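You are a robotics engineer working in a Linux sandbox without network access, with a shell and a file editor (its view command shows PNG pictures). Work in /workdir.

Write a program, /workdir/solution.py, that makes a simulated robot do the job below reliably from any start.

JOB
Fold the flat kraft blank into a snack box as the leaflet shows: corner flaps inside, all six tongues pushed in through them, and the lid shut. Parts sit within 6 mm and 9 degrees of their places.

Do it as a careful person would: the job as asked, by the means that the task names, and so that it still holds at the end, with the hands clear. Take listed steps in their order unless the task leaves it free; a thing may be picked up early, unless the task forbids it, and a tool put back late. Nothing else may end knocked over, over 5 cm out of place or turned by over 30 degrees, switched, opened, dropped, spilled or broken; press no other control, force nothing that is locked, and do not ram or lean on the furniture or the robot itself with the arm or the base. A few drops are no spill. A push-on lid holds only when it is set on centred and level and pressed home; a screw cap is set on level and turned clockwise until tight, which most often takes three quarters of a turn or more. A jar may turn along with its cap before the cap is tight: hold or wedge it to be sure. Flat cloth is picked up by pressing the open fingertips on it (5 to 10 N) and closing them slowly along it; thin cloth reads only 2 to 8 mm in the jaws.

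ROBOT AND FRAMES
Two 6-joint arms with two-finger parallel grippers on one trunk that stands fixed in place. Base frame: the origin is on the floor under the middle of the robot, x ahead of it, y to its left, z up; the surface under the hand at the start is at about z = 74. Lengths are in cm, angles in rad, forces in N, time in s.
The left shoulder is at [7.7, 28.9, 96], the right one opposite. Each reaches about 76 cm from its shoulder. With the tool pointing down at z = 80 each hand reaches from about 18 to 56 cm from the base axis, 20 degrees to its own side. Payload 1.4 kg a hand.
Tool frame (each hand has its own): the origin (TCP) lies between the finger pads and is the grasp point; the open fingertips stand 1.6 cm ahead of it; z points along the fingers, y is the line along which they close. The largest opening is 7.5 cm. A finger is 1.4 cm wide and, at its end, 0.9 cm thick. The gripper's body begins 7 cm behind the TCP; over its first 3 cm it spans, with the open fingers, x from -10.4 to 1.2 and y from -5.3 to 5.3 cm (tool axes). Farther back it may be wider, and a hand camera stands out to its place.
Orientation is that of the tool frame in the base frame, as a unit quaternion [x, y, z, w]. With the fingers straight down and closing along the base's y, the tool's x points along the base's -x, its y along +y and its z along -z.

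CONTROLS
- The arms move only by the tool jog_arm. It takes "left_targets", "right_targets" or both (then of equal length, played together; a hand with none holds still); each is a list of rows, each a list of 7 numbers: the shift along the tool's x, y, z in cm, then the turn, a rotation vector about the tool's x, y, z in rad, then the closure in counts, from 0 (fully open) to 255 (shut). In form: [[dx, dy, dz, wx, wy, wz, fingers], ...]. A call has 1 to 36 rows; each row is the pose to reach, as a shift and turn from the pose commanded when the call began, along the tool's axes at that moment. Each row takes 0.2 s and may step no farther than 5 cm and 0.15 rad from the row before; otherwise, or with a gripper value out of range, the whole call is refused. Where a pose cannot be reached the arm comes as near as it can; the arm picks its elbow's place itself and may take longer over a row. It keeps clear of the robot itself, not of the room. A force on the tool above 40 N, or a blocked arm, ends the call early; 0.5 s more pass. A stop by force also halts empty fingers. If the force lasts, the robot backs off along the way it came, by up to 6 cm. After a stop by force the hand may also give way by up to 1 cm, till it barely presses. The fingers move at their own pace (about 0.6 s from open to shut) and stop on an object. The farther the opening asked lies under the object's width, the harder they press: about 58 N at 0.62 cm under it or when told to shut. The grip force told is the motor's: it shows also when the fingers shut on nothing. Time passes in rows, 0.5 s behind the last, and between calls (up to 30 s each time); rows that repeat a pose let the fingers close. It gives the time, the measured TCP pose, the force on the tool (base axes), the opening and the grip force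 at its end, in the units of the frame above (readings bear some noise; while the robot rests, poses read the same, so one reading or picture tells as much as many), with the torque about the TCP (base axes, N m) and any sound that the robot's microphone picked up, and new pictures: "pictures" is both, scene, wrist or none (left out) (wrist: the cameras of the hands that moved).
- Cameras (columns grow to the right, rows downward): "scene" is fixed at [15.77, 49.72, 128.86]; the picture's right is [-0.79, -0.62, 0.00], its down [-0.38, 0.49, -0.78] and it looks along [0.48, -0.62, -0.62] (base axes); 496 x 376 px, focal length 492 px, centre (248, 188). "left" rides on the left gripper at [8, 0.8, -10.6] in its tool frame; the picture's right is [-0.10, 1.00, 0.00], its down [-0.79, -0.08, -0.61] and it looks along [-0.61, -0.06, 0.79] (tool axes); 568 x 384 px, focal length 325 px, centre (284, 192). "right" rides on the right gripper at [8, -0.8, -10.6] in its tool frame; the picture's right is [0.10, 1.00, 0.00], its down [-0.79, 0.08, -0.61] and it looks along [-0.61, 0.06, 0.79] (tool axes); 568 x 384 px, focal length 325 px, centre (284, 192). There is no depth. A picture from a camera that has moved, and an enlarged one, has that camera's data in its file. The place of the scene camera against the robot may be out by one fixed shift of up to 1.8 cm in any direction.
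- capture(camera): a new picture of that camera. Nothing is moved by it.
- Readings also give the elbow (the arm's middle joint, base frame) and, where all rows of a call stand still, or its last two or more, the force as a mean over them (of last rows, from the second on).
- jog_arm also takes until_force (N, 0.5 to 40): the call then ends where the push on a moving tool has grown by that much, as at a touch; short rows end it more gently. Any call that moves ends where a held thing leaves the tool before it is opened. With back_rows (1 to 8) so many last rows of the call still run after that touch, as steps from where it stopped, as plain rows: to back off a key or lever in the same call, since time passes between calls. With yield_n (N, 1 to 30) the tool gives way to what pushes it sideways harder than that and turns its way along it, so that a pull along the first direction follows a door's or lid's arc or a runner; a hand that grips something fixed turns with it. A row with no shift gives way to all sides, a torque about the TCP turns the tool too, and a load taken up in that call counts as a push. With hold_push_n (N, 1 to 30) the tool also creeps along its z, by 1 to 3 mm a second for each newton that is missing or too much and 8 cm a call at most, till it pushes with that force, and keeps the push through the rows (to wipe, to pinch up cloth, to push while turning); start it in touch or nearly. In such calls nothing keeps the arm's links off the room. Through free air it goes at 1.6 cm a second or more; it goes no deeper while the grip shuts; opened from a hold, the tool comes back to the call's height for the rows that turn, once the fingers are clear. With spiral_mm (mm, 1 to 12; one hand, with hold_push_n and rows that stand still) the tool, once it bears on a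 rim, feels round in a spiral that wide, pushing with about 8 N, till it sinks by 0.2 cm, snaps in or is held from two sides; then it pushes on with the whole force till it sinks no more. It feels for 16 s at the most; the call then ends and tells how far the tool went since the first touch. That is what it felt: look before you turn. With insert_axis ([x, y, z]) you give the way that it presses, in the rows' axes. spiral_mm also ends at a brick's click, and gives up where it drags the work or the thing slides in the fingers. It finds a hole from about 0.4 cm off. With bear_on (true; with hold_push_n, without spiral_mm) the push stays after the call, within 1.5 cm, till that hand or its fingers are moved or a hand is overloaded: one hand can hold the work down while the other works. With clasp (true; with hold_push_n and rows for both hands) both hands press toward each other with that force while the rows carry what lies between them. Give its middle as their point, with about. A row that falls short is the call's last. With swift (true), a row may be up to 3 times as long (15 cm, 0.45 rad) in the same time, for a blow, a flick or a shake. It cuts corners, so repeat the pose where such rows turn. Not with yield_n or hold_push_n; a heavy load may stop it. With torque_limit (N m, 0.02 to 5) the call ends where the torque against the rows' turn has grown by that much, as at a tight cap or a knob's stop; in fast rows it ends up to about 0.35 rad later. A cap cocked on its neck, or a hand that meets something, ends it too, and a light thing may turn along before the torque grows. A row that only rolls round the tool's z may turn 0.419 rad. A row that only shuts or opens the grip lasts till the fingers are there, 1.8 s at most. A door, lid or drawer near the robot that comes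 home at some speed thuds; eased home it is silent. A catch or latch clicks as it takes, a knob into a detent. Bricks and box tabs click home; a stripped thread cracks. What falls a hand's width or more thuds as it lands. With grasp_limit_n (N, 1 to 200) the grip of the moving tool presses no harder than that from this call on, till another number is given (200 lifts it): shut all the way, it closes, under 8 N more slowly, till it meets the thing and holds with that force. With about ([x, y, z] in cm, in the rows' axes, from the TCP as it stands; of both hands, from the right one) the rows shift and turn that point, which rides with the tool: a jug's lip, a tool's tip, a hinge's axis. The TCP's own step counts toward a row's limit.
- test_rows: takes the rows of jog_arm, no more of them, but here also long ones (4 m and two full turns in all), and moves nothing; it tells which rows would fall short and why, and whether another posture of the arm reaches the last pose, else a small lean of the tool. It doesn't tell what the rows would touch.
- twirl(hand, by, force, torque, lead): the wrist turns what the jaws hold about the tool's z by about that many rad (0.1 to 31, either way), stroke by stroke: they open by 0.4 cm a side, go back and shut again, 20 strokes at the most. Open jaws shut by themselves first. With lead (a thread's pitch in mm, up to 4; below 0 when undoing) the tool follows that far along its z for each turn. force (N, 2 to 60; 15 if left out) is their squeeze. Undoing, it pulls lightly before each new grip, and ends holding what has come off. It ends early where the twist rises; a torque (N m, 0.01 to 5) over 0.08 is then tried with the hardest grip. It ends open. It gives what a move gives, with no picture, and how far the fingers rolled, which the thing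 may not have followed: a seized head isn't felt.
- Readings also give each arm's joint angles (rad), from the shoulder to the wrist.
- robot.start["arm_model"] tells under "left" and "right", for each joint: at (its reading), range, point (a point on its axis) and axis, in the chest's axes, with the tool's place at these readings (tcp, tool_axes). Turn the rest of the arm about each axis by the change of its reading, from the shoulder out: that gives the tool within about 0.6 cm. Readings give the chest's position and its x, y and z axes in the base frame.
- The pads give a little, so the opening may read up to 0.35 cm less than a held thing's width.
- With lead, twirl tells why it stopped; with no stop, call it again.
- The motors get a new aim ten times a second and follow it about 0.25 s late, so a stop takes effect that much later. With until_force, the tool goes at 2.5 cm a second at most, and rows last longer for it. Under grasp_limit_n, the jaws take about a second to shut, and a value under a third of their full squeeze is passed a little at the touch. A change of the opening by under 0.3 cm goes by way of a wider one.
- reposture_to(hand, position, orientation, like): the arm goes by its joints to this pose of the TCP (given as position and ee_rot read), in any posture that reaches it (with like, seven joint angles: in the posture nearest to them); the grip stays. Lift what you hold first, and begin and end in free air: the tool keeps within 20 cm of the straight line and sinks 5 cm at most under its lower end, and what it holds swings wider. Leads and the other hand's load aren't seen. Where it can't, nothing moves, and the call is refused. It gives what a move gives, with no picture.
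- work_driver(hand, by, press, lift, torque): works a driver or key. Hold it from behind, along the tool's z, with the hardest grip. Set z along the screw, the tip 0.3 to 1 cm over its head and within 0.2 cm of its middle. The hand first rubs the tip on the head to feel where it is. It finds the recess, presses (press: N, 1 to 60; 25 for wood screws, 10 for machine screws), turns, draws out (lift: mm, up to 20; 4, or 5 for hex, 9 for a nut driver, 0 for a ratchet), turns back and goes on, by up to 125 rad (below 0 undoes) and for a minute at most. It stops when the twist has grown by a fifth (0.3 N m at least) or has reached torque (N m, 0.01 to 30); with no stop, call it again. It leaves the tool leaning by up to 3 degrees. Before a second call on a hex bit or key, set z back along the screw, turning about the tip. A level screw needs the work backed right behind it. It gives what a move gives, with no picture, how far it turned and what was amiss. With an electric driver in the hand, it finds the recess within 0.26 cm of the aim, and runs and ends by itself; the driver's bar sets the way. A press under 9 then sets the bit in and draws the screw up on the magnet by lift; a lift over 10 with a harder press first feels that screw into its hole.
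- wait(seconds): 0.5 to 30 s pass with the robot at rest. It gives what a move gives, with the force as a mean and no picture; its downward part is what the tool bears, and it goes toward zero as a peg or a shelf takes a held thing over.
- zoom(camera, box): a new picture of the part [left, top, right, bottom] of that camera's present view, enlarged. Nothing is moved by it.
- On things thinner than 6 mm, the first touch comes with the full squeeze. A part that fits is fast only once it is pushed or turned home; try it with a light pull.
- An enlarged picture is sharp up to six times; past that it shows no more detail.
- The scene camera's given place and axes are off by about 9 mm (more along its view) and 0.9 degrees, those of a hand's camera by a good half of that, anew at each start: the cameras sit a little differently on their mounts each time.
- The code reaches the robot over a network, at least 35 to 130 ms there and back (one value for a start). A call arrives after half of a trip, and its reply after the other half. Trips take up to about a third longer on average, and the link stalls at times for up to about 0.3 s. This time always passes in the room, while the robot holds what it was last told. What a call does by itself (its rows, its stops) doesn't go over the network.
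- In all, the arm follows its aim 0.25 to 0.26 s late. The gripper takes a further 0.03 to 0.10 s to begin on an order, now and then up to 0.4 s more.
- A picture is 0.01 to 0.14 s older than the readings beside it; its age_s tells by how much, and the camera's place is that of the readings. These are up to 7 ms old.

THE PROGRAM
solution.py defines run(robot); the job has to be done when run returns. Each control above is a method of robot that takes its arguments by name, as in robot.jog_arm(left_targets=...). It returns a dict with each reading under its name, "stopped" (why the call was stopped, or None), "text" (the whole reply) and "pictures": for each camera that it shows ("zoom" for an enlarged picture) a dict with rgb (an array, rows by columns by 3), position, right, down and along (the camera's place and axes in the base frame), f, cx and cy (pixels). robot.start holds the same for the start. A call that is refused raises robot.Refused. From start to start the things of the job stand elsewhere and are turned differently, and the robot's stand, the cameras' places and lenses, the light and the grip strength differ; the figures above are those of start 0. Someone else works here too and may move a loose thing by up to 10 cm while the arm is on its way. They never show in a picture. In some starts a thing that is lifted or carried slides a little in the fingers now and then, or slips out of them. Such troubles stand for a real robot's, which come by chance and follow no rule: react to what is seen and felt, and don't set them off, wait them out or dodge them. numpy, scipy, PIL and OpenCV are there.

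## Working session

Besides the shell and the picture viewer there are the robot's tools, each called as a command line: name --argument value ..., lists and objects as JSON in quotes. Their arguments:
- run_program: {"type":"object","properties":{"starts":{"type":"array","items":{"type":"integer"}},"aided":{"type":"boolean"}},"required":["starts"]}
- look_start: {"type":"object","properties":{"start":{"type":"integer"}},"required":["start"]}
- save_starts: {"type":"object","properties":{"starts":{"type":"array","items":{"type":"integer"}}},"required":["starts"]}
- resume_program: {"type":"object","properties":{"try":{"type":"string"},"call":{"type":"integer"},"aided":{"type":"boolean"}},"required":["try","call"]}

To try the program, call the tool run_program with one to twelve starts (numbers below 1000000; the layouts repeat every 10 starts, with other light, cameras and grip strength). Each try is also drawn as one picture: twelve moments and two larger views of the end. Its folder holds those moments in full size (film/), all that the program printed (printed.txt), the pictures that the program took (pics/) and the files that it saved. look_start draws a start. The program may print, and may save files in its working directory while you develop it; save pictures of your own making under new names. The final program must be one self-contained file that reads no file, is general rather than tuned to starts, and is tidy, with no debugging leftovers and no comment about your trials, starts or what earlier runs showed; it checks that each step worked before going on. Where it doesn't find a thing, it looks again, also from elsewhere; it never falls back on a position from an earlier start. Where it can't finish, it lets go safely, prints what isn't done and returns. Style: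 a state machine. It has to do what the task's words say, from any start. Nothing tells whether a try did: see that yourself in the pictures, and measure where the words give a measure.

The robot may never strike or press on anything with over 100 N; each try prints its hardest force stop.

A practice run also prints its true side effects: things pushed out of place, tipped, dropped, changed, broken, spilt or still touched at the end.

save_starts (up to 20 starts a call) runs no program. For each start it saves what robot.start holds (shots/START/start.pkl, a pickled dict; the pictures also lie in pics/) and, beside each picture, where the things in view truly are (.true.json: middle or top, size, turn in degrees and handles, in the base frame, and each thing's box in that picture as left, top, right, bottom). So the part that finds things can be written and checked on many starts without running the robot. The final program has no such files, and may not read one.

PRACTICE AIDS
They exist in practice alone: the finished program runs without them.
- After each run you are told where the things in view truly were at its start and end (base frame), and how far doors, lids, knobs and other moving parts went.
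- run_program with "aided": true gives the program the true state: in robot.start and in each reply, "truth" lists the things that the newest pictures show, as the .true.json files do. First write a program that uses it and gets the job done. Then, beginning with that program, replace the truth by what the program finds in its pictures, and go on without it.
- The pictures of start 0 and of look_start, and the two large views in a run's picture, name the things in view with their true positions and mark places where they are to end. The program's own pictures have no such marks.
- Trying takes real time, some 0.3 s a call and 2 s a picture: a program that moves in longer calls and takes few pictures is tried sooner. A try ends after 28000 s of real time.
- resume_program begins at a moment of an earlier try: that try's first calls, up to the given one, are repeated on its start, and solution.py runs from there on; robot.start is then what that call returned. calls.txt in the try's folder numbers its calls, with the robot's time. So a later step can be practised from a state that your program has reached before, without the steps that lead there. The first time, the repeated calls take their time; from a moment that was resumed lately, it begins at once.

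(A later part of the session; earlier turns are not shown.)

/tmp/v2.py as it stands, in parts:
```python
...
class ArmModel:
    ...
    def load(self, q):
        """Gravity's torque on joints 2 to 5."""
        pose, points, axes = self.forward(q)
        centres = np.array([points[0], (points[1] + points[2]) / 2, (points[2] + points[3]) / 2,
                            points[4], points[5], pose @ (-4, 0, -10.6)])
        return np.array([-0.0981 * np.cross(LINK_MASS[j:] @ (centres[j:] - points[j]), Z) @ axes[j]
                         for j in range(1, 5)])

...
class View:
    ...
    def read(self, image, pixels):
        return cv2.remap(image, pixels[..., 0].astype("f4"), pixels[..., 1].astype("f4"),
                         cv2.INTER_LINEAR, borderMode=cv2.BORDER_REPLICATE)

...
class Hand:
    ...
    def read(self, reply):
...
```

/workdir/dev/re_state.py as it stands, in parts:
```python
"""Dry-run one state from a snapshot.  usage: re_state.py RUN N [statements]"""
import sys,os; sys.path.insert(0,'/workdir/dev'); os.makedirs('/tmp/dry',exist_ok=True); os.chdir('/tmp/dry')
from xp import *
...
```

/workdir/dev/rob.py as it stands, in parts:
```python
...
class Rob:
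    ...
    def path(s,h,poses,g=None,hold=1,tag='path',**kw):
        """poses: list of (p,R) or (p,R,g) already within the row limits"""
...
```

```bash
cd /workdir; grep -A1 "NOTE.*out of reach" runs/07[3-9]*/log.txt runs/08*/log.txt | grep -vE "^--" | sed -E 's/left_position.*</</; s/out of reach, approached as far as the arm can//' | cut -c1-230; python3 - <<'E'
import glob,re
for d in sorted(glob.glob('runs/07[4-9]*')+glob.glob('runs/08*')):
    try: L=open(d+'/log.txt').read().split('\n')
    except: continue
    out=[];st=''
    for l in L:
        if l.startswith('STATE'): st=l.split()[2]+':'+l.split()[3][-1:]
        if l.startswith('  SEEN') and st.split(':')[0] in('set_lid_flap','set_skirt','push_lid_tongue','stand_up','tuck_flap'):
            f=re.findall(r'((?:lidflap|skirt)\w=\S+)',l)
            if f: out.append(st.replace('set_','').replace('push_','').replace('lid_','')+'['+' '.join(f).replace('lidflap','f').replace('skirt','s')+']')
    fin=[l for l in L if l.startswith('FINAL')]
    if fin and out: print(d[5:].replace('_start','/'),*out,'>',*re.findall(r'lidflap\w=(\d+)',fin[0]))
E
```

```text
runs/073_start29/log.txt:  NOTE 89 None ['right hand : row 9 (row 9: the arm would meet the other arm; short by 0.4 cm and 0.0 rad)']
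runs/073_start29/log.txt-TROUBLE 89 a move ended early: time_s: 143.8 < place drag follow move play
runs/073_start29/log.txt:  NOTE 109 None ['left hand : row 5 (row 5: the arm would meet the other arm; short by 0.4 cm and 0.0 rad)']
runs/073_start29/log.txt-TROUBLE 109 a move ended early: time_s: 184.5 < place drag pin follow move play
runs/073_start29/log.txt:  NOTE 116 None ['left hand : row 11 (row 11: the arm would meet the other arm; short by 0.3 cm and 0.017 rad)']
runs/073_start29/log.txt-TROUBLE 116 a move ended early: time_s: 194.0 < look_again survey park go play
runs/076_start32/log.txt:  NOTE 652 None ["left hand : row 19 (row 19: the arm would meet the robot's body; short by 1.0 cm and 0.017 rad)"]
runs/076_start32/log.txt-TROUBLE 652 a move ended early: time_s: 1223.1 < look_again survey look_at go play
runs/076_start32/log.txt:  NOTE 655 None ["left hand : row 1 (row 1: the arm would meet the robot's body; short by 1.3 cm and 0.0 rad)"]
runs/076_start32/log.txt-STATE 656 look_again  t=1153 cpu=170
runs/076_start32/log.txt:  NOTE 676 None ["left hand : row 19 (row 19: the arm would meet the robot's body; short by 0.5 cm and 0.0 rad)"]
runs/076_start32/log.txt-TROUBLE 676 a move ended early: time_s: 1311.9 < look_again survey look_at go play
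runs/076_start32/log.txt:  NOTE 700 None ["left hand : row 19 (row 19: the arm would meet the robot's body; short by 3.2 cm and 0.035 rad)"]
runs/076_start32/log.txt-TROUBLE 700 a move ended early: time_s: 1402.9 < look_again survey look_at go play
runs/076_start32/log.txt:  NOTE 703 None ["left hand : row 1 (row 1: the arm would meet the robot's body; short by 1.2 cm and 0.0 rad)"]
runs/076_start32/log.txt-Not done: look again, and the steps after it.
runs/078_start58/log.txt:  NOTE 687 None ['right hand : row 8 (row 8: the arm would meet the other arm; short by 0.4 cm and 0.017 rad)']
runs/078_start58/log.txt-TROUBLE 687 a move ended early: time_s: 1180.3 < roll_up move play
runs/082_start88/log.txt:  NOTE 891 None ['left hand : row 2 (row 2: the arm would meet the other arm; short by 0.5 cm and 0.017 rad)']
runs/082_start88/log.txt-TROUBLE 891 a move ended early: time_s: 1665.0 < press_rim press play
runs/082_start88/log.txt:  NOTE 893 None ['right hand : row 1 (row 1: the arm would meet the other arm; short by 0.9 cm and 0.035 rad)']
runs/082_start88/log.txt-STATE 899 look_again  t=1219 cpu=97
runs/082_start88/log.txt:  NOTE 927 None ["left hand : row 3 (row 3: the arm would meet the robot's body; short by 0.3 cm and 0.0 rad)"]
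runs/082_start88/log.txt-TROUBLE 927 a move ended early: time_s: 1729.3 < press_rim withdraw move play
runs/083_start90/log.txt:  NOTE 100 None ['right hand : row 4 (row 4: the arm would meet the other arm; short by 0.8 cm and 0.0 rad)']
runs/083_start90/log.txt-TROUBLE 100 a move ended early: time_s: 166.2 < place drag let_go withdraw move play
runs/083_start90/log.txt:  NOTE 106 None ['right hand : row 1 (row 1: the arm would meet the other arm; short by 1.0 cm and 0.0 rad)']
runs/083_start90/log.txt-STATE 106 look_again  t=121 cpu=16
runs/083_start90/log.txt:  NOTE 107 None ['left hand : row 1 (row 1: the arm would meet the other arm; short by 2.5 cm and 0.017 rad)']
runs/083_start90/log.txt-TROUBLE 107 a move ended early: time_s: 173.0 < look_again survey park go play
runs/083_start92/log.txt:  NOTE 94 None ['right hand : row 4 (row 4: the arm would meet the other arm; short by 0.8 cm and 0.0 rad)']
runs/083_start92/log.txt-TROUBLE 94 a move ended early: time_s: 165.8 < place drag let_go withdraw move play
runs/083_start92/log.txt:  NOTE 99 None ['right hand : row 5 (row 5: the arm would meet the other arm; short by 0.7 cm and 0.0 rad)']
runs/083_start92/log.txt:  NOTE 100 None ['right hand : row 1 (row 1: the arm would meet the other arm; short by 1.4 cm and 0.0 rad)']
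runs/083_start92/log.txt-STATE 100 look_again  t=118 cpu=16
runs/083_start92/log.txt:  NOTE 101 None ['left hand : row 1 (row 1: the arm would meet the other arm; short by 2.5 cm and 0.017 rad)']
runs/083_start92/log.txt-TROUBLE 101 a move ended early: time_s: 172.8 < look_again survey park go play
runs/083_start94/log.txt:  NOTE 96 None ['right hand : row 1 (row 1: the arm would meet the other arm; short by 0.6 cm and 0.0 rad)']
runs/083_start94/log.txt-TROUBLE 96 a move ended early: time_s: 167.3 < place drag let_go withdraw move play
runs/083_start94/log.txt:  NOTE 101 None ['right hand : row 4 (row 4: the arm would meet the other arm; short by 0.9 cm and 0.0 rad)']
runs/083_start94/log.txt:  NOTE 102 None ['right hand : row 1 (row 1: the arm would meet the other arm; short by 1.4 cm and 0.0 rad)']
runs/083_start94/log.txt-STATE 102 look_again  t=120 cpu=16
runs/083_start94/log.txt:  NOTE 103 None ['left hand : row 1 (row 1: the arm would meet the other arm; short by 2.4 cm and 0.017 rad)']
runs/083_start94/log.txt-TROUBLE 103 a move ended early: time_s: 174.0 < look_again survey park go play
runs/083_start94/log.txt:  NOTE 108 None ['right hand : row 4 (row 4: the arm would meet the other arm; short by 0.8 cm and 0.0 rad)']
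runs/083_start94/log.txt:  NOTE 109 None ['right hand : row 1 (row 1: the arm would meet the other arm; short by 1.3 cm and 0.0 rad)']
runs/083_start94/log.txt-STATE 109 look_again  t=123 cpu=16
runs/083_start96/log.txt:  NOTE 193 None ['left hand : row 6 (row 6: the arm would meet the other arm; short by 0.5 cm and 0.017 rad)']
runs/083_start96/log.txt-TROUBLE 193 a move ended early: time_s: 363.1 < place drag pin press play
runs/083_start96/log.txt:  NOTE 213 None ['left hand : row 1 (row 1: the arm would meet the other arm; short by 0.8 cm and 0.017 rad)']
runs/083_start96/log.txt-TROUBLE 213 a move ended early: time_s: 410.0 < place drag pin press play
runs/087_start123/log.txt:  NOTE 451 None ["right hand : row 5 (row 5: the arm would meet the robot's body; short by 0.3 cm and 0.017 rad)"]
runs/087_start123/log.txt-TROUBLE 451 a move ended early: time_s: 818.5 < roll_up pin press play
runs/088_start136/log.txt:  NOTE 508 None ['right hand : row 5 (row 5: the arm would meet the other arm; short by 1.3 cm and 0.035 rad)']
runs/088_start136/log.txt-TROUBLE 508 a move ended early: time_s: 915.8 < roll_up park go play
runs/088_start136/log.txt:  NOTE 667 None ['right hand : row 8 (row 8: the arm would meet the other arm; short by 0.4 cm and 0.017 rad)', 'stops so far: 1, the hardest at 40 N']
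runs/088_start136/log.txt-TROUBLE 667 a move ended early: time_s: 1241.7 < roll_up move play
runs/089_start149/log.txt:  NOTE 737 None ["right hand : row 3 (row 3: the arm would meet the robot's body; short by 1.4 cm and 0.052 rad)"]
runs/089_start149/log.txt-TROUBLE 737 a move fell short < set_lid_flap set_upright lean_out pin press play
076/30 flap:R[fR=4] tongue:R[sR=92(90)] tongue:L[sL=90] stand_up:0[fR=89(94)] > 93 92
076/33 flap:R[fL=1 fR=97] tongue:R[fR=92] tongue:R[sR=84] tongue:R[sR=86 fR=95] tongue:R[fR=89(94)] tongue:R[sR=92 fR=91(96)] skirt:R[sR=88(86)] tongue:R[sR=90 fR=93] skirt:R[sL=86(82) fL=95 sR=60(84) fR=91] > 95 91
076/35 skirt:R[sL=4(12)] flap:R[fR=98(94)] flap:L[fR=95] flap:L[fL=97(98) sR=89(87)] skirt:R[sR=90(87)] tongue:R[sR=91] tongue:L[sL=88 fL=90(94)] stand_up:1[fL=90(93)] > 91 92
076/36 flap:R[fR=3] flap:L[fL=97] tongue:R[fL=91(89) sR=92] tongue:L[sL=87 fL=91(96)] stand_up:5[sL=87(85) fL=91(94) fR=88(96)] > 92 93
076/37 flap:R[fR=4] tongue:R[sR=91] tongue:L[sL=91 fL=94] stand_up:4[fR=91(92)] > 92 92
076/38 flap:R[fR=3] flap:R[fR=98] skirt:R[sR=89(87)] skirt:L[sR=90(87)] flap:L[fL=98(100) sR=90(87)] tongue:R[sR=86(83) fR=95(92)] tongue:L[fR=94(91)] stand_up:6[sR=80(81)] > 126 93
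076/39 skirt:R[sR=85(83)] skirt:L[sL=89] flap:R[sR=86(83)] flap:L[sR=86(83)] tongue:R[sR=91] tongue:L[sL=84] > 93 92
077/40 skirt:R[sR=92] skirt:L[sL=91] flap:R[fL=1 fR=4] flap:L[fL=95] tongue:R[sR=90] stand_up:8[fR=90(93)] tuck_flap:R[sL=87 fR=90(93)] > 91 92
077/41 skirt:R[sR=85] skirt:R[sR=91] flap:R[fR=2] flap:L[fL=95] skirt:L[sL=90] tongue:R[fL=91 fR=91(93)] stand_up:3[fR=90(93)] > 91 92
077/42 skirt:R[sR=85(84)] flap:R[fL=2 sR=75] skirt:R[sR=90] tongue:L[fL=92] > 91 92
077/43 flap:R[fL=2 fR=95] tongue:L[sL=86] tuck_flap:R[fR=96(94)] > 91 92
077/44 skirt:R[sR=84] flap:R[fR=4] flap:L[fL=96] tongue:R[fR=92] tongue:L[sL=86 fL=96(93) fR=90(93)] stand_up:3[fL=96(93)] tuck_flap:R[fL=96(93) fR=95(91)] > 93 91
077/45 skirt:R[sL=4(12) sR=91] tongue:L[sL=90 fL=97(93) fR=90(93)] stand_up:1[fL=97(93) fR=90(93)] tuck_flap:R[fL=97(92) fR=93] tuck_flap:L[fL=97(92)] > 92 93
077/46 skirt:R[sR=92] flap:R[fL=2 fR=5] flap:R[sR=90 fR=95] flap:L[fL=96] stand_up:4[fR=91(95)] tuck_flap:R[fR=95] > 96 94
077/47 skirt:L[sL=86] flap:R[fL=2] flap:L[fL=6] tongue:R[sR=83 fR=92] tongue:L[sL=89] stand_up:1[sR=78 fR=86(89)] tuck_flap:R[sL=88 fR=90] > 92 89
077/48 flap:R[fR=96] flap:L[fL=95] tongue:R[sR=85(84) fR=94] tongue:L[sL=85] tuck_flap:R[fR=93] > 91 92
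077/49 skirt:R[sR=85] flap:R[fR=1] flap:R[fR=1] flap:L[fL=96] tuck_flap:R[fR=94] > 92 92
078/50 flap:R[fR=4] flap:R[fR=95] flap:R[fR=89] tongue:R[fR=92] tongue:L[sL=90] tuck_flap:L[fR=90(93)] > 92 92
078/51 skirt:L[sL=91] tongue:R[sR=89] tuck_flap:L[fR=91(93)] > 92 92
078/52 skirt:R[sR=85] skirt:R[sR=86] tongue:R[sR=89] tongue:L[sL=84 fR=91(92)] stand_up:7[sL=76(83) fR=90(94)] tuck_flap:R[sL=82 fR=94] tuck_flap:L[fL=90(92)] > 92 92
078/53 skirt:L[sL=84] skirt:L[sL=91] flap:L[fL=94] tongue:R[fR=94] tongue:L[sL=85 sR=88] tuck_flap:R[sL=81(84)] tuck_flap:L[sL=80(84) fR=90(94)] > 92 92
078/54 skirt:R[sR=86] flap:R[fR=3] tongue:L[sL=90 fL=94(93)] stand_up:6[fR=90(94)] > 92 92
078/55 skirt:R[sL=4(12)] tongue:L[sL=85] stand_up:9[fR=90(94)] tuck_flap:R[sL=83 fL=92 fR=92(94)] tuck_flap:L[fR=90(94)] > 91 91
078/56 skirt:R[sL=5(12)] skirt:L[sL=85] flap:R[fL=2 sR=70(78)] skirt:R[sR=91] flap:L[sL=77] skirt:L[sL=92] flap:R[fR=89] tongue:R[sR=90 fR=92] tongue:L[sL=90] stand_up:1[fR=90(93)] tuck_flap:L[fR=94] > 92 92
078/57 flap:R[fR=4] tongue:L[sL=90 fL=97(94)] stand_up:8[fL=97(94) fR=90(93)] tuck_flap:R[fL=97(94) fR=92] tuck_flap:L[fL=97(94) fR=90(93)] > 92 92
078/58 skirt:L[sL=91] flap:R[fL=2 fR=5] flap:R[fR=95] flap:R[fR=90] flap:L[fL=95] flap:L[fL=90] flap:L[fL=97] tongue:R[fR=92] tongue:L[sL=84(82) fL=95 fR=90(93)] stand_up:6[fR=90(93)] tuck_flap:R[fR=93] > 94 92
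078/59 flap:R[fL=2 fR=2] flap:R[fR=1] flap:R[fR=94] tongue:L[sL=86] stand_up:3[fL=95(92)] tuck_flap:R[sL=83 fL=95(92)] tuck_flap:L[fL=95(92)] > 92 92
079/60 flap:R[fR=4] flap:R[fR=94] flap:L[fL=95] flap:L[fL=89] tongue:L[sL=90 fL=92(94)] tuck_flap:L[fR=90(93)] > 92 92
079/61 skirt:R[sR=85] skirt:R[sR=90] flap:R[fR=4] flap:R[fR=94] tongue:L[sL=90 fL=96(93) fR=92(93)] stand_up:5[fR=90(93)] tuck_flap:R[fR=90(93)] tuck_flap:L[fR=94] > 92 92
079/62 skirt:R[sR=85] skirt:R[sR=91] skirt:L[sL=91] flap:R[fR=95] flap:R[fR=89] flap:R[fR=95] tongue:R[fR=91(94)] tongue:L[fR=91(94)] stand_up:3[fR=91(94)] tuck_flap:R[fR=91(94)] > 92 92
079/63 flap:L[sL=80(78)] skirt:L[sL=93] tongue:R[sR=90] tongue:L[sL=90 fL=94] > 93 92
079/64 skirt:R[sR=86(84)] skirt:L[sL=84] tongue:L[sL=90 fL=95 fR=90(94)] stand_up:9[fR=91(94)] tuck_flap:R[fR=94] tuck_flap:L[fR=92(94)] > 92 92
079/65 skirt:L[sL=85] tongue:L[sL=90 fL=97(94)] stand_up:7[fL=97(93)] tuck_flap:R[fL=97(93)] tuck_flap:L[fL=97(93)] > 92 92
079/66 skirt:R[sR=84] tongue:R[sL=86] tongue:L[sL=90 fL=93] tuck_flap:R[sL=88(90) fR=95] tuck_flap:L[sL=86(90)] > 92 92
079/67 flap:L[fL=95] flap:L[fL=89] tongue:L[fL=93] > 92 92
079/68 skirt:L[sL=86] flap:R[fR=4] flap:R[fR=94] flap:L[sL=84] tongue:R[sR=90] tongue:L[fL=95(92) fR=90(93)] stand_up:9[fL=95(92) fR=90(93)] tuck_flap:R[fL=95(92)] tuck_flap:L[fL=95(92) fR=90(93)] > 90 92
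079/69 skirt:R[sR=86] tongue:R[sR=90] tongue:L[sL=90 fL=95 fR=91(92)] stand_up:7[fR=90(93)] tuck_flap:L[fR=90(93)] > 92 92
082/80 skirt:R[sR=91] skirt:L[sL=91] flap:R[fR=4] flap:L[fL=96] flap:L[fL=90] flap:L[fL=96] tongue:L[fL=98] stand_up:7[sL=90(84) fL=98(94) fR=90(94)] tuck_flap:R[sL=85 fL=98(94) fR=91(94)] tuck_flap:L[fL=98(94) fR=90(94)] > 94 93
082/81 skirt:R[sR=85] skirt:L[sL=91] flap:R[fL=2] flap:L[fL=95] flap:L[fL=89] flap:L[fL=94] tongue:R[sR=90] > 92 92
082/82 flap:R[fL=2 sR=64(76)] tongue:R[fR=93] tongue:L[sL=90 fL=94 sR=88] stand_up:9[fR=91(93)] tuck_flap:R[fR=94] tuck_flap:L[fR=92] > 93 92
082/83 skirt:R[sR=90(89)] skirt:L[sL=91] flap:R[fR=5] tuck_flap:L[fR=90(93)] > 92 92
082/84 skirt:R[sR=85] skirt:L[sL=85] flap:R[fR=5] flap:R[sR=82] tongue:L[fL=96] > 93 92
082/85 skirt:R[sL=9(12)] skirt:L[sL=85] flap:R[fR=89] tongue:R[sR=89 fR=90(93)] tongue:L[fL=97(94) fR=90(93)] stand_up:5[fL=97(94) fR=90(93)] tuck_flap:R[fL=97(94) fR=90(93)] tuck_flap:L[fL=97(94) fR=93] > 92 92
082/86 skirt:L[sL=86] flap:R[fR=4] tongue:R[sR=90] tongue:L[sL=90] stand_up:4[fR=90(93)] > 92 92
082/87 flap:R[sR=85] skirt:R[sR=91] tongue:L[sL=89 fL=93] tuck_flap:L[fR=97(94)] > 91 94
082/88 skirt:R[sR=86] flap:R[fR=95] flap:R[fR=90] flap:L[fL=95] flap:L[fL=89] flap:L[fL=95] tongue:R[sR=90 fR=92(95)] tongue:L[sL=88(86) fL=96(92) fR=91(94)] stand_up:5[sL=88(85) fL=96(91) fR=90(94)] tuck_flap:R[sL=83 fL=96(91) fR=101(94)] tuck_flap:L[fL=96(91) fR=93] > 94 94
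082/89 tongue:R[sR=90 fR=91(95)] tongue:L[fL=95(92) fR=90(93)] stand_up:3[fL=95(91) fR=91(94)] tuck_flap:R[fL=95(91) fR=94] tuck_flap:L[fL=95(91)] > 91 93
085/110 flap:R[fR=6] flap:R[sR=79(78)] stand_up:9[fR=90(93)] tuck_flap:R[fL=92] > 92 92
085/111 flap:R[sR=87(76)] flap:L[sR=78(76)] tongue:L[sL=90 fL=94] stand_up:7[fR=90(93)] tuck_flap:R[fR=93] > 92 92
085/112 skirt:R[sR=86] skirt:L[sR=83] tongue:R[sR=89] > 92 92
085/113 tongue:R[sR=90] tongue:L[sL=90] tuck_flap:L[fR=90(93)] tuck_flap:L[fR=90(93)] > 93 93
085/114 skirt:R[sR=84] skirt:L[sL=85] skirt:L[sL=90] flap:L[fL=94] flap:L[fL=89] flap:L[fL=94] tongue:R[sR=90] tuck_flap:R[fR=98(93)] tuck_flap:L[fR=93] > 92 92
085/115 flap:R[fL=2] tongue:L[fL=94] > 92 90
085/116 tongue:R[fR=94(98)] tongue:R[sR=88] tongue:L[fL=94 fR=90(92)] stand_up:9[sR=88] > 92 91
085/117 skirt:L[sL=92] flap:L[sL=92 fL=95] flap:L[fL=89] flap:L[fL=96] skirt:R[sR=91] skirt:L[sL=92] flap:L[fL=96] stand_up:6[fR=90(93)] tuck_flap:R[fR=90(93)] tuck_flap:L[fR=90(93)] > 92 92
085/118 flap:R[fL=2 fR=95] flap:L[fL=95] flap:L[fL=90] flap:L[fL=95] tongue:R[fR=92] tongue:L[fR=90(93)] stand_up:8[fR=90(93)] tuck_flap:R[fR=90(93)] tuck_flap:L[fR=90(93)] > 91 92
085/119 skirt:L[sL=93] flap:L[sL=93] tongue:R[sR=89] stand_up:9[fR=90(93)] tuck_flap:R[fR=93] > 92 92
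086/113 tuck_flap:R[sL=89(10) fL=93(0) sR=89(6) fR=90(0)] > 0 0
087/120 skirt:L[sL=84] flap:R[fR=94] flap:R[fR=90] tongue:R[sR=89 fR=91(94)] tongue:L[sL=90 fL=95 fR=90(93)] stand_up:5[fR=91(93)] tuck_flap:R[fL=92 fR=93] tuck_flap:R[fR=90(93)] tuck_flap:R[sL=78(91) fR=90(93)] tuck_flap:R[sL=70(91) fR=90(93)] tuck_flap:R[sL=71(91) fR=90(93)] tuck_flap:R[sL=69(91) fR=90(93)] tuck_flap:R[sL=71(91) fR=90(93)] tuck_flap:R[sL=71(91)] tuck_flap:R[sL=72(91) fR=90(93)] > 93 93
087/121 skirt:L[sL=85] flap:R[fR=3] tongue:R[sR=90] tongue:L[fR=90(93)] stand_up:5[fR=90(93)] tuck_flap:R[fR=90(93)] tuck_flap:L[fR=90(93)] tuck_flap:L[fL=95(92) fR=90(93)] > 92 92
087/122 tongue:R[sR=90] stand_up:1[fR=90(93)] tuck_flap:R[fR=90(93)] tuck_flap:L[fR=94] tuck_flap:L[fR=96(93)] > 91 92
087/123 flap:R[fR=4] tongue:R[fL=95(92) fR=90(93)] tongue:L[sR=88 fR=92] > 126 92
087/124 skirt:R[sR=85] skirt:L[sL=84] tongue:R[sR=90] tongue:L[sL=90 fL=95] tuck_flap:R[fR=94] tuck_flap:L[fR=96(93)] tuck_flap:L[fR=96(93)] > 92 92
087/125 tongue:L[sL=90 fL=94] tuck_flap:L[fL=90(93)] > 92 92
088/130 skirt:R[sR=90] tongue:L[sL=90] tuck_flap:R[fR=90(93)] tuck_flap:L[fR=90(93)] > 92 92
088/131 skirt:R[sR=84] flap:L[sL=77] tongue:L[fL=93] stand_up:1[fR=90(93)] tuck_flap:R[fR=91(93)] tuck_flap:L[fR=91(93)] > 92 92
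088/132 skirt:R[sR=85] skirt:R[sR=91] flap:R[fL=2] tongue:R[fL=91 fR=91(93)] tuck_flap:L[fR=95(92)] > 93 92
088/133 flap:L[fL=89] > 91 92
088/134 skirt:R[sR=85] flap:R[fL=2 fR=95] tongue:R[sR=90 fR=93(94)] tongue:L[fR=91(94)] stand_up:4[fR=90(94)] tuck_flap:R[fR=91(94)] tuck_flap:L[fR=91(94)] > 92 92
088/135 skirt:R[sR=85] flap:R[fL=2] tongue:R[sR=90] tongue:L[fL=103] tuck_flap:R[sL=88 fL=103(97) fR=94] tuck_flap:L[fL=103(97) sR=83] > 125 91
088/136 skirt:R[sR=84] flap:R[fR=90] tongue:R[fR=93] tongue:L[sL=90] tuck_flap:R[fL=90(94)] tuck_flap:R[fL=90(94)] tuck_flap:L[fL=90(94)] tuck_flap:L[fL=90(94)] > 92 92
088/137 skirt:R[sR=85(83)] skirt:R[sR=92] skirt:L[sL=91] flap:L[fL=95] flap:L[fL=89] flap:L[fL=95] stand_up:1[fR=89(93)] tuck_flap:R[fR=92(93)] tuck_flap:L[fR=90(93)] > 93 92
088/138 skirt:R[sR=86] flap:R[fR=4] tongue:R[sR=90] tongue:L[sL=90 fL=96(94) fR=91(93)] stand_up:6[fR=90(93)] tuck_flap:R[fR=91(93)] tuck_flap:L[sL=88(91)] > 93 92
088/139 skirt:L[sL=83] flap:R[fL=2] tongue:R[sR=90] tongue:L[fL=94] tuck_flap:R[fR=90(94)] tuck_flap:L[fR=91(94)] > 93 92
089/140 flap:R[fR=94] flap:R[fR=90] tongue:R[sR=90 fR=91(96)] tongue:L[fL=96(94) fR=90(94)] tuck_flap:R[fR=95] > 92 93
089/141 skirt:R[sL=5(12)] skirt:L[sL=91] flap:R[sR=79(78)] skirt:R[sR=91] flap:R[fR=95] flap:R[fR=90] flap:R[fR=95] tongue:L[fL=96(94) fR=91(94)] stand_up:9[fL=96(93) fR=90(93)] tuck_flap:R[fL=96(93)] tuck_flap:L[fR=94] > 92 92
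089/142 skirt:R[sR=85] flap:R[fL=2 sR=78(75)] skirt:R[sR=91] tongue:R[fR=91(93)] tongue:L[fL=96 fR=91(94)] stand_up:7[fR=90(93)] > 93 92
089/143 skirt:R[sR=90] skirt:L[sL=84] skirt:L[sL=91] flap:R[fL=2] flap:L[fL=96] flap:L[fL=89] flap:L[fL=96] tongue:L[fL=90(103) fR=94(92)] tongue:L[fL=90(104) fR=94(92)] tongue:L[fL=91(96)] stand_up:3[fL=91(96)] tuck_flap:R[fL=91(96)] tuck_flap:L[fL=91(95) fR=90(93)] > 93 92
089/144 skirt:R[sR=85] flap:R[fR=4] flap:L[sL=78(76)] skirt:L[sL=92] tongue:L[sL=90 fL=96(93)] stand_up:7[fL=96(92)] tuck_flap:R[fL=96(92)] tuck_flap:L[fL=96(92)] > 92 90
089/145 skirt:R[sR=91] flap:R[fL=2 fR=95] flap:R[fR=89] flap:R[fR=95] tongue:R[fR=91(94)] tongue:L[sL=90 fL=97(94) fR=90(93)] stand_up:5[fL=97(94) fR=90(93)] tuck_flap:R[fL=97(94) fR=93] tuck_flap:R[fL=97(94)] tuck_flap:L[fL=97(94)] > 92 92
089/146 flap:R[fR=95] tongue:R[fR=93] tuck_flap:R[fR=90(93)] tuck_flap:L[fR=90(93)] > 92 92
089/147 skirt:L[sL=90] flap:L[fL=95] flap:L[fL=89] flap:L[fL=95] tongue:L[fL=94] tuck_flap:L[fR=91(94)] > 93 92
089/148 skirt:R[sR=91] skirt:R[sR=86] flap:R[fR=5] flap:R[sR=91 fR=95] flap:R[fR=90] flap:R[fR=95] tongue:L[fL=95(93)] stand_up:2[fR=90(93)] tuck_flap:R[fR=90(93)] > 92 92
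089/149 skirt:L[sL=92] flap:L[sL=92 fL=94] skirt:L[sL=92] flap:L[fL=95] flap:L[fL=89] flap:L[fL=95] tongue:R[sR=90] tongue:L[fL=102] stand_up:5[fR=91(93)] tuck_flap:R[fR=90(93)] tuck_flap:L[fR=93] > 128 92
```

```bash
cd /workdir; sed -n '/STATE 731/,/STATE 752/p' runs/089_start149/log.txt | cut -c1-200; python3 dev/re_state.py 089_start149 731 '
import h_work
oldp=rig.press
def pr(hand,f):
    print("press",hand.name,f,"q",hand.goal,"p",hand.pose.p,"aer",aer(hand.model.side,hand.pose.R))
    oldp(hand,f)
    room=w.room(hand); lv=hand.levers(hand.goal)
    for F in (0,3,4.5,12):
        q=hand.goal+lv@(-F*Z)/STIFFNESS; P=hand.model.true_pose(q); body=arm_spheres(hand.model,q[None],P.p[None],P.R[None])[0]
        bench=np.linalg.norm(np.maximum(body[:,::2]-BENCH,0),axis=1)-RADII-3*(np.arange(len(RADII))==0)
        print(F,bench.argmin(),bench.min().round(2),body[bench.argmin()],P.p)
    raise SystemExit
rig.press=pr
state(part)' 2>&1 | tail; python3 dev/re_state.py 089_start149 743 'h=rig.right; print(h.q,h.goal,h.pose.p,h.gap,aer(-1,h.pose.R),h.sent.p,h.reading.p); DEV.shot=D.shot.__get__(DEV) if 0 else DEV.shot; w.park(rig.left); w.park(h); 
for pl in plays:
    for k,(a,qs) in pl.items():
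        print(k,[np.round((rig.right if k=="right" else rig.left).model.true_pose(q).p,1).tolist() for q in qs])' 2>&1 | tail -5; ls runs/089_start149/film runs/089_start149/pics | head -30
```

```text
STATE 731 set_lid_flap lidflapR t=1318 cpu=109
   confirm right 319 332 0.96
  NOTE 737 None ["right hand out of reach, approached as far as the arm can: row 3 (row 3: the arm would meet the robot's body; short by 1.4 cm and 0.052 rad)"]
TROUBLE 737 a move fell short < set_lid_flap set_upright lean_out pin press play
set lid flap lidflapR: a move fell short
STATE 743 look_again  t=1332 cpu=110
  SEEN 752 t=1349 (979, 1061) [60.5  5.4] 110.4 lip=6? backflapL=90 skirtL=74 lidflapL=77
STATE 752 slide_out  t=1349 cpu=115
  return _methods._mean(a, axis=axis, dtype=dtype,
numpy/_core/_methods.py:144: RuntimeWarning: invalid value encountered in divide
  ret = ret.dtype.type(ret / rcount)
   choose L (15, 75, 16) -0.3/-1.3
   choose R (-45, 35, 90) 0.6/-0.0
press right [ -0.  -0. -12.] q [ 0.98  0.78  2.43 -1.09  1.72 -1.47] p [37.99  2.52 74.75] aer (-45, 35, 90)
0 3 2.03 [ 20.83 -10.17  89.09] [37.99  2.52 74.75]
3 3 1.82 [ 20.62 -10.47  88.71] [36.87  1.23 72.56]
4.5 3 1.71 [ 20.51 -10.63  88.53] [36.28  0.54 71.52]
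12 3 1.16 [ 19.96 -11.4   87.67] [32.97 -3.39 66.88]
[ 1.    0.6   2.56 -0.95  1.73 -1.46] [ 1.    0.59  2.57 -1.03  1.73 -1.46] [35.45 -0.32 76.42] 1.5 (-45, 40, 90) [34.44  1.23 80.94] [33.9   0.35 78.95]
left [[33.0, 24.0, 90.0], [33.0, 24.0, 90.0]]
right [[37.2, -0.4, 78.2], [38.2, -1.6, 78.2], [39.0, -2.9, 78.2], [39.6, -4.4, 78.4], [40.2, -5.8, 78.6], [40.5, -7.3, 79.0], [40.7, -8.9, 79.4], [40.8, -10.4, 79.9], [40.7, -12.0, 80.6], [40.4, -13.5, 81.3], [40.0, -15.1, 82.1], [39.4, -16.6, 83.0], [38.7, -18.0, 84.0], [37.8, -19.4, 85.1], [36.8, -20.7, 86.2], [35.6, -21.9, 87.4], [34.4, -23.0, 88.7], [33.0, -24.0, 90.0], [33.0, -24.0, 90.0]]
runs/089_start149/film:
00_0s.png
01_54s.png
02_113s.png
03_203s.png
04_320s.png
05_490s.png
06_785s.png
07_971s.png
08_1196s.png
09_1474s.png
10_1816s.png
11_2070s.png

runs/089_start149/pics:
000_left.json
000_left.png
000_right.json
000_right.png
000_scene.json
000_scene.png
001_scene.json
001_scene.png
008_left.json
008_left.png
011_left.json
011_left.png
015_left.json
015_left.png
018_left.json
```

```bash
cd /workdir; cat > dev/flapstat.py <<'E'
import sys; sys.path.insert(0,'/workdir/dev')
from xp import *
import re
for d in sorted(sum((glob.glob('runs/'+p) for p in sys.argv[1:]),[])):
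    try: L=open(d+'/log.txt').read().split('\n')
    except: continue
    S=[l.split() for l in L if l.startswith('STATE')]; out=[]
    for a,b in zip(S,S[1:]):
        if a[2]=='set_lid_flap':
            try: w0=pickle.load(open(f'{d}/snap_{a[1]}.pkl','rb')); w=pickle.load(open(f'{d}/snap_{b[1]}.pkl','rb'))
            except Exception as e: continue
            n=a[3]; back=bool(w0.card.angles[n]>92); aim=w0.aims.get((n,back),(161.5,88.5)[back])
            out.append(f"{n[-1]}:{aim:.0f}>{w.card.angles[n]:.1f}/{w.card.angles['skirt'+n[-1]]:.0f}")
    print(d[5:].replace('_start','/'),*out)
E
python3 dev/flapstat.py '079*' '085*' '088*' '089*' 2>&1 | tail -45
```

```text
079/60 R:162>3.8/89 R:162>94.5/89 L:162>94.7/88 L:88>89.4/89
079/61 R:162>4.3/90 R:162>94.2/90 L:162>93.1/88
079/62 R:162>95.2/91 R:88>89.4/91 R:158>95.1/91 R:91>91.6/91 L:162>93.2/91
079/63 R:162>0.3/88 R:162>92.5/88 L:162>91.0/80
079/64 R:162>92.5/89 L:162>92.7/87
079/65 R:162>92.1/90 L:162>93.0/85
079/66 R:162>93.8/90 L:162>91.8/89
079/67 R:162>93.0/87 L:162>94.7/89 L:88>89.1/89
079/68 R:162>3.6/88 R:162>94.0/87 L:162>91.6/84
079/69 R:162>93.4/86 L:162>92.5/87
085/110 R:162>5.5/87 R:162>93.3/79 L:162>93.0/90
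085/111 R:162>0.4/86 R:162>93.7/87 L:162>90.8/87
085/112 R:162>92.9/87 L:162>92.1/89
085/113 R:162>93.5/87 L:162>93.4/87
085/114 R:162>92.1/89 L:162>94.1/91 L:88>89.4/91 L:159>94.2/91
085/115 R:162>90.4/90 L:162>92.7/88
085/116 R:162>93.8/90 L:162>91.4/89
085/117 R:162>93.6/89 L:162>94.6/92 L:88>89.5/92 L:158>95.5/92 L:91>91.5/92 L:154>95.6/92
085/118 R:162>94.6/89 R:88>90.1/89 L:162>94.8/90 L:88>89.8/90 L:158>94.6/90
085/119 R:162>92.2/87 L:162>93.6/93
088/130 R:162>92.3/90 L:162>92.7/88
088/131 R:162>91.3/87 L:162>1.7/87 L:162>91.1/77
088/132 R:162>93.7/90 L:162>93.7/90
088/133 R:162>93.2/88 L:162>89.5/88
088/134 R:162>94.5/87 R:88>90.4/86 L:162>92.0/90
088/135 R:162>93.6/86 L:162>91.9/89
088/136 R:162>93.9/89 L:162>93.7/88 R:88>89.6/89
088/137 R:162>94.0/92 L:162>92.3/91 L:161>94.6/90 L:88>89.0/90 L:158>94.7/90
088/138 R:162>4.1/86 R:162>93.6/86 L:162>92.6/88
088/139 R:162>91.5/88 L:162>91.6/89
089/140 R:162>94.1/87 R:88>89.8/87 L:162>93.5/89
089/141 R:162>90.9/79 R:163>95.0/91 R:88>89.9/91 R:159>95.2/91 L:162>93.6/91
089/142 R:162>93.4/78 L:162>92.9/90
089/143 R:162>92.4/90 L:162>90.9/91 L:163>96.0/91 L:88>89.1/91 L:158>96.1/91 L:91>91.6/91
089/144 R:162>3.8/89 R:162>91.5/89 L:162>93.6/78
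089/145 R:162>95.2/91 R:88>88.8/91 R:157>95.2/91 R:92>91.7/91 L:162>92.4/88
089/146 R:162>95.0/88 R:88>90.1/88 L:162>90.7/89
089/147 R:162>92.4/88 L:162>95.2/90 L:88>89.3/90 L:158>95.4/90 L:91>91.8/90
089/148 R:162>4.6/86 R:162>95.3/91 R:88>90.0/92 R:157>95.3/92 L:162>93.0/89
089/149 R:162>94.0/87 L:162>94.4/92 R:88>94.1/87 L:159>95.1/92 L:88>89.1/92 L:155>95.2/92
```

```bash
cd /workdir; python3 - <<'E'
import sys; sys.path.insert(0,'dev')
from xp import *
ims=[]
for run in ('089_start149','088_start135','089_start143','089_start140'):
    for f in sorted(glob.glob(f'runs/{run}/zoom_lidtongueL_*.pkl'))[:3]:
        card,views,t=pickle.load(open(f,'rb')); im=views[0][0].copy()
        cv2.putText(im,f"{run[-3:]} flap {t.get('lidflapL')} tongue {t.get('lidtongueL')} lip {t.get('lip')}",(5,20),0,0.6,(255,255,255),2); ims.append(cv2.resize(im,(480,325)))
while len(ims)%3: ims.append(ims[0]*0)
cv2.imwrite('/tmp/z.png',np.vstack([np.hstack(ims[k:k+3]) for k in range(0,len(ims),3)])[...,::-1])
E
grep -E "STATE|MIDWAY|GAUGE" runs/088_start135/log.txt | tail -12;  grep -E "STATE|MIDWAY|GAUGE" runs/089_start143/log.txt | tail -18
```

```text
STATE 836 stand_up  t=1337 cpu=79
STATE 855 tuck_flap frontflapR t=1365 cpu=81
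STATE 871 tuck_flap frontflapL t=1389 cpu=86
STATE 887 shut_lid  t=1416 cpu=94
STATE 904 shut_lid  t=1448 cpu=96
STATE 921 shut_lid  t=1472 cpu=97
STATE 939 shut_lid  t=1495 cpu=99
STATE 956 shut_lid  t=1518 cpu=100
STATE 974 shut_lid  t=1538 cpu=101
STATE 992 shut_lid  t=1562 cpu=102
STATE 1009 shut_lid  t=1581 cpu=104
STATE 1027 shut_lid  t=1603 cpu=105
STATE 742 set_lid_flap lidflapL t=1442 cpu=93
STATE 768 push_lid_tongue lidtongueR t=1493 cpu=97
STATE 815 check_tongue lidtongueR t=1604 cpu=101
   GAUGE lidtongueR 37.5 42.4
STATE 819 push_lid_tongue lidtongueL t=1614 cpu=102
STATE 864 check_tongue lidtongueL t=1697 cpu=106
   GAUGE lidtongueL 13.5 47.7
STATE 868 push_lid_tongue lidtongueL t=1705 cpu=106
STATE 908 check_tongue lidtongueL t=1784 cpu=116
   GAUGE lidtongueL -1.5 52.3
STATE 912 push_lid_tongue lidtongueL t=1795 cpu=116
STATE 955 check_tongue lidtongueL t=1876 cpu=119
   GAUGE lidtongueL 35.5 52.5
STATE 959 stand_up  t=1883 cpu=120
STATE 977 tuck_flap frontflapR t=1923 cpu=121
STATE 995 tuck_flap frontflapL t=1951 cpu=127
STATE 1011 shut_lid  t=1976 cpu=135
STATE 1029 press_rim lip t=2010 cpu=143
```

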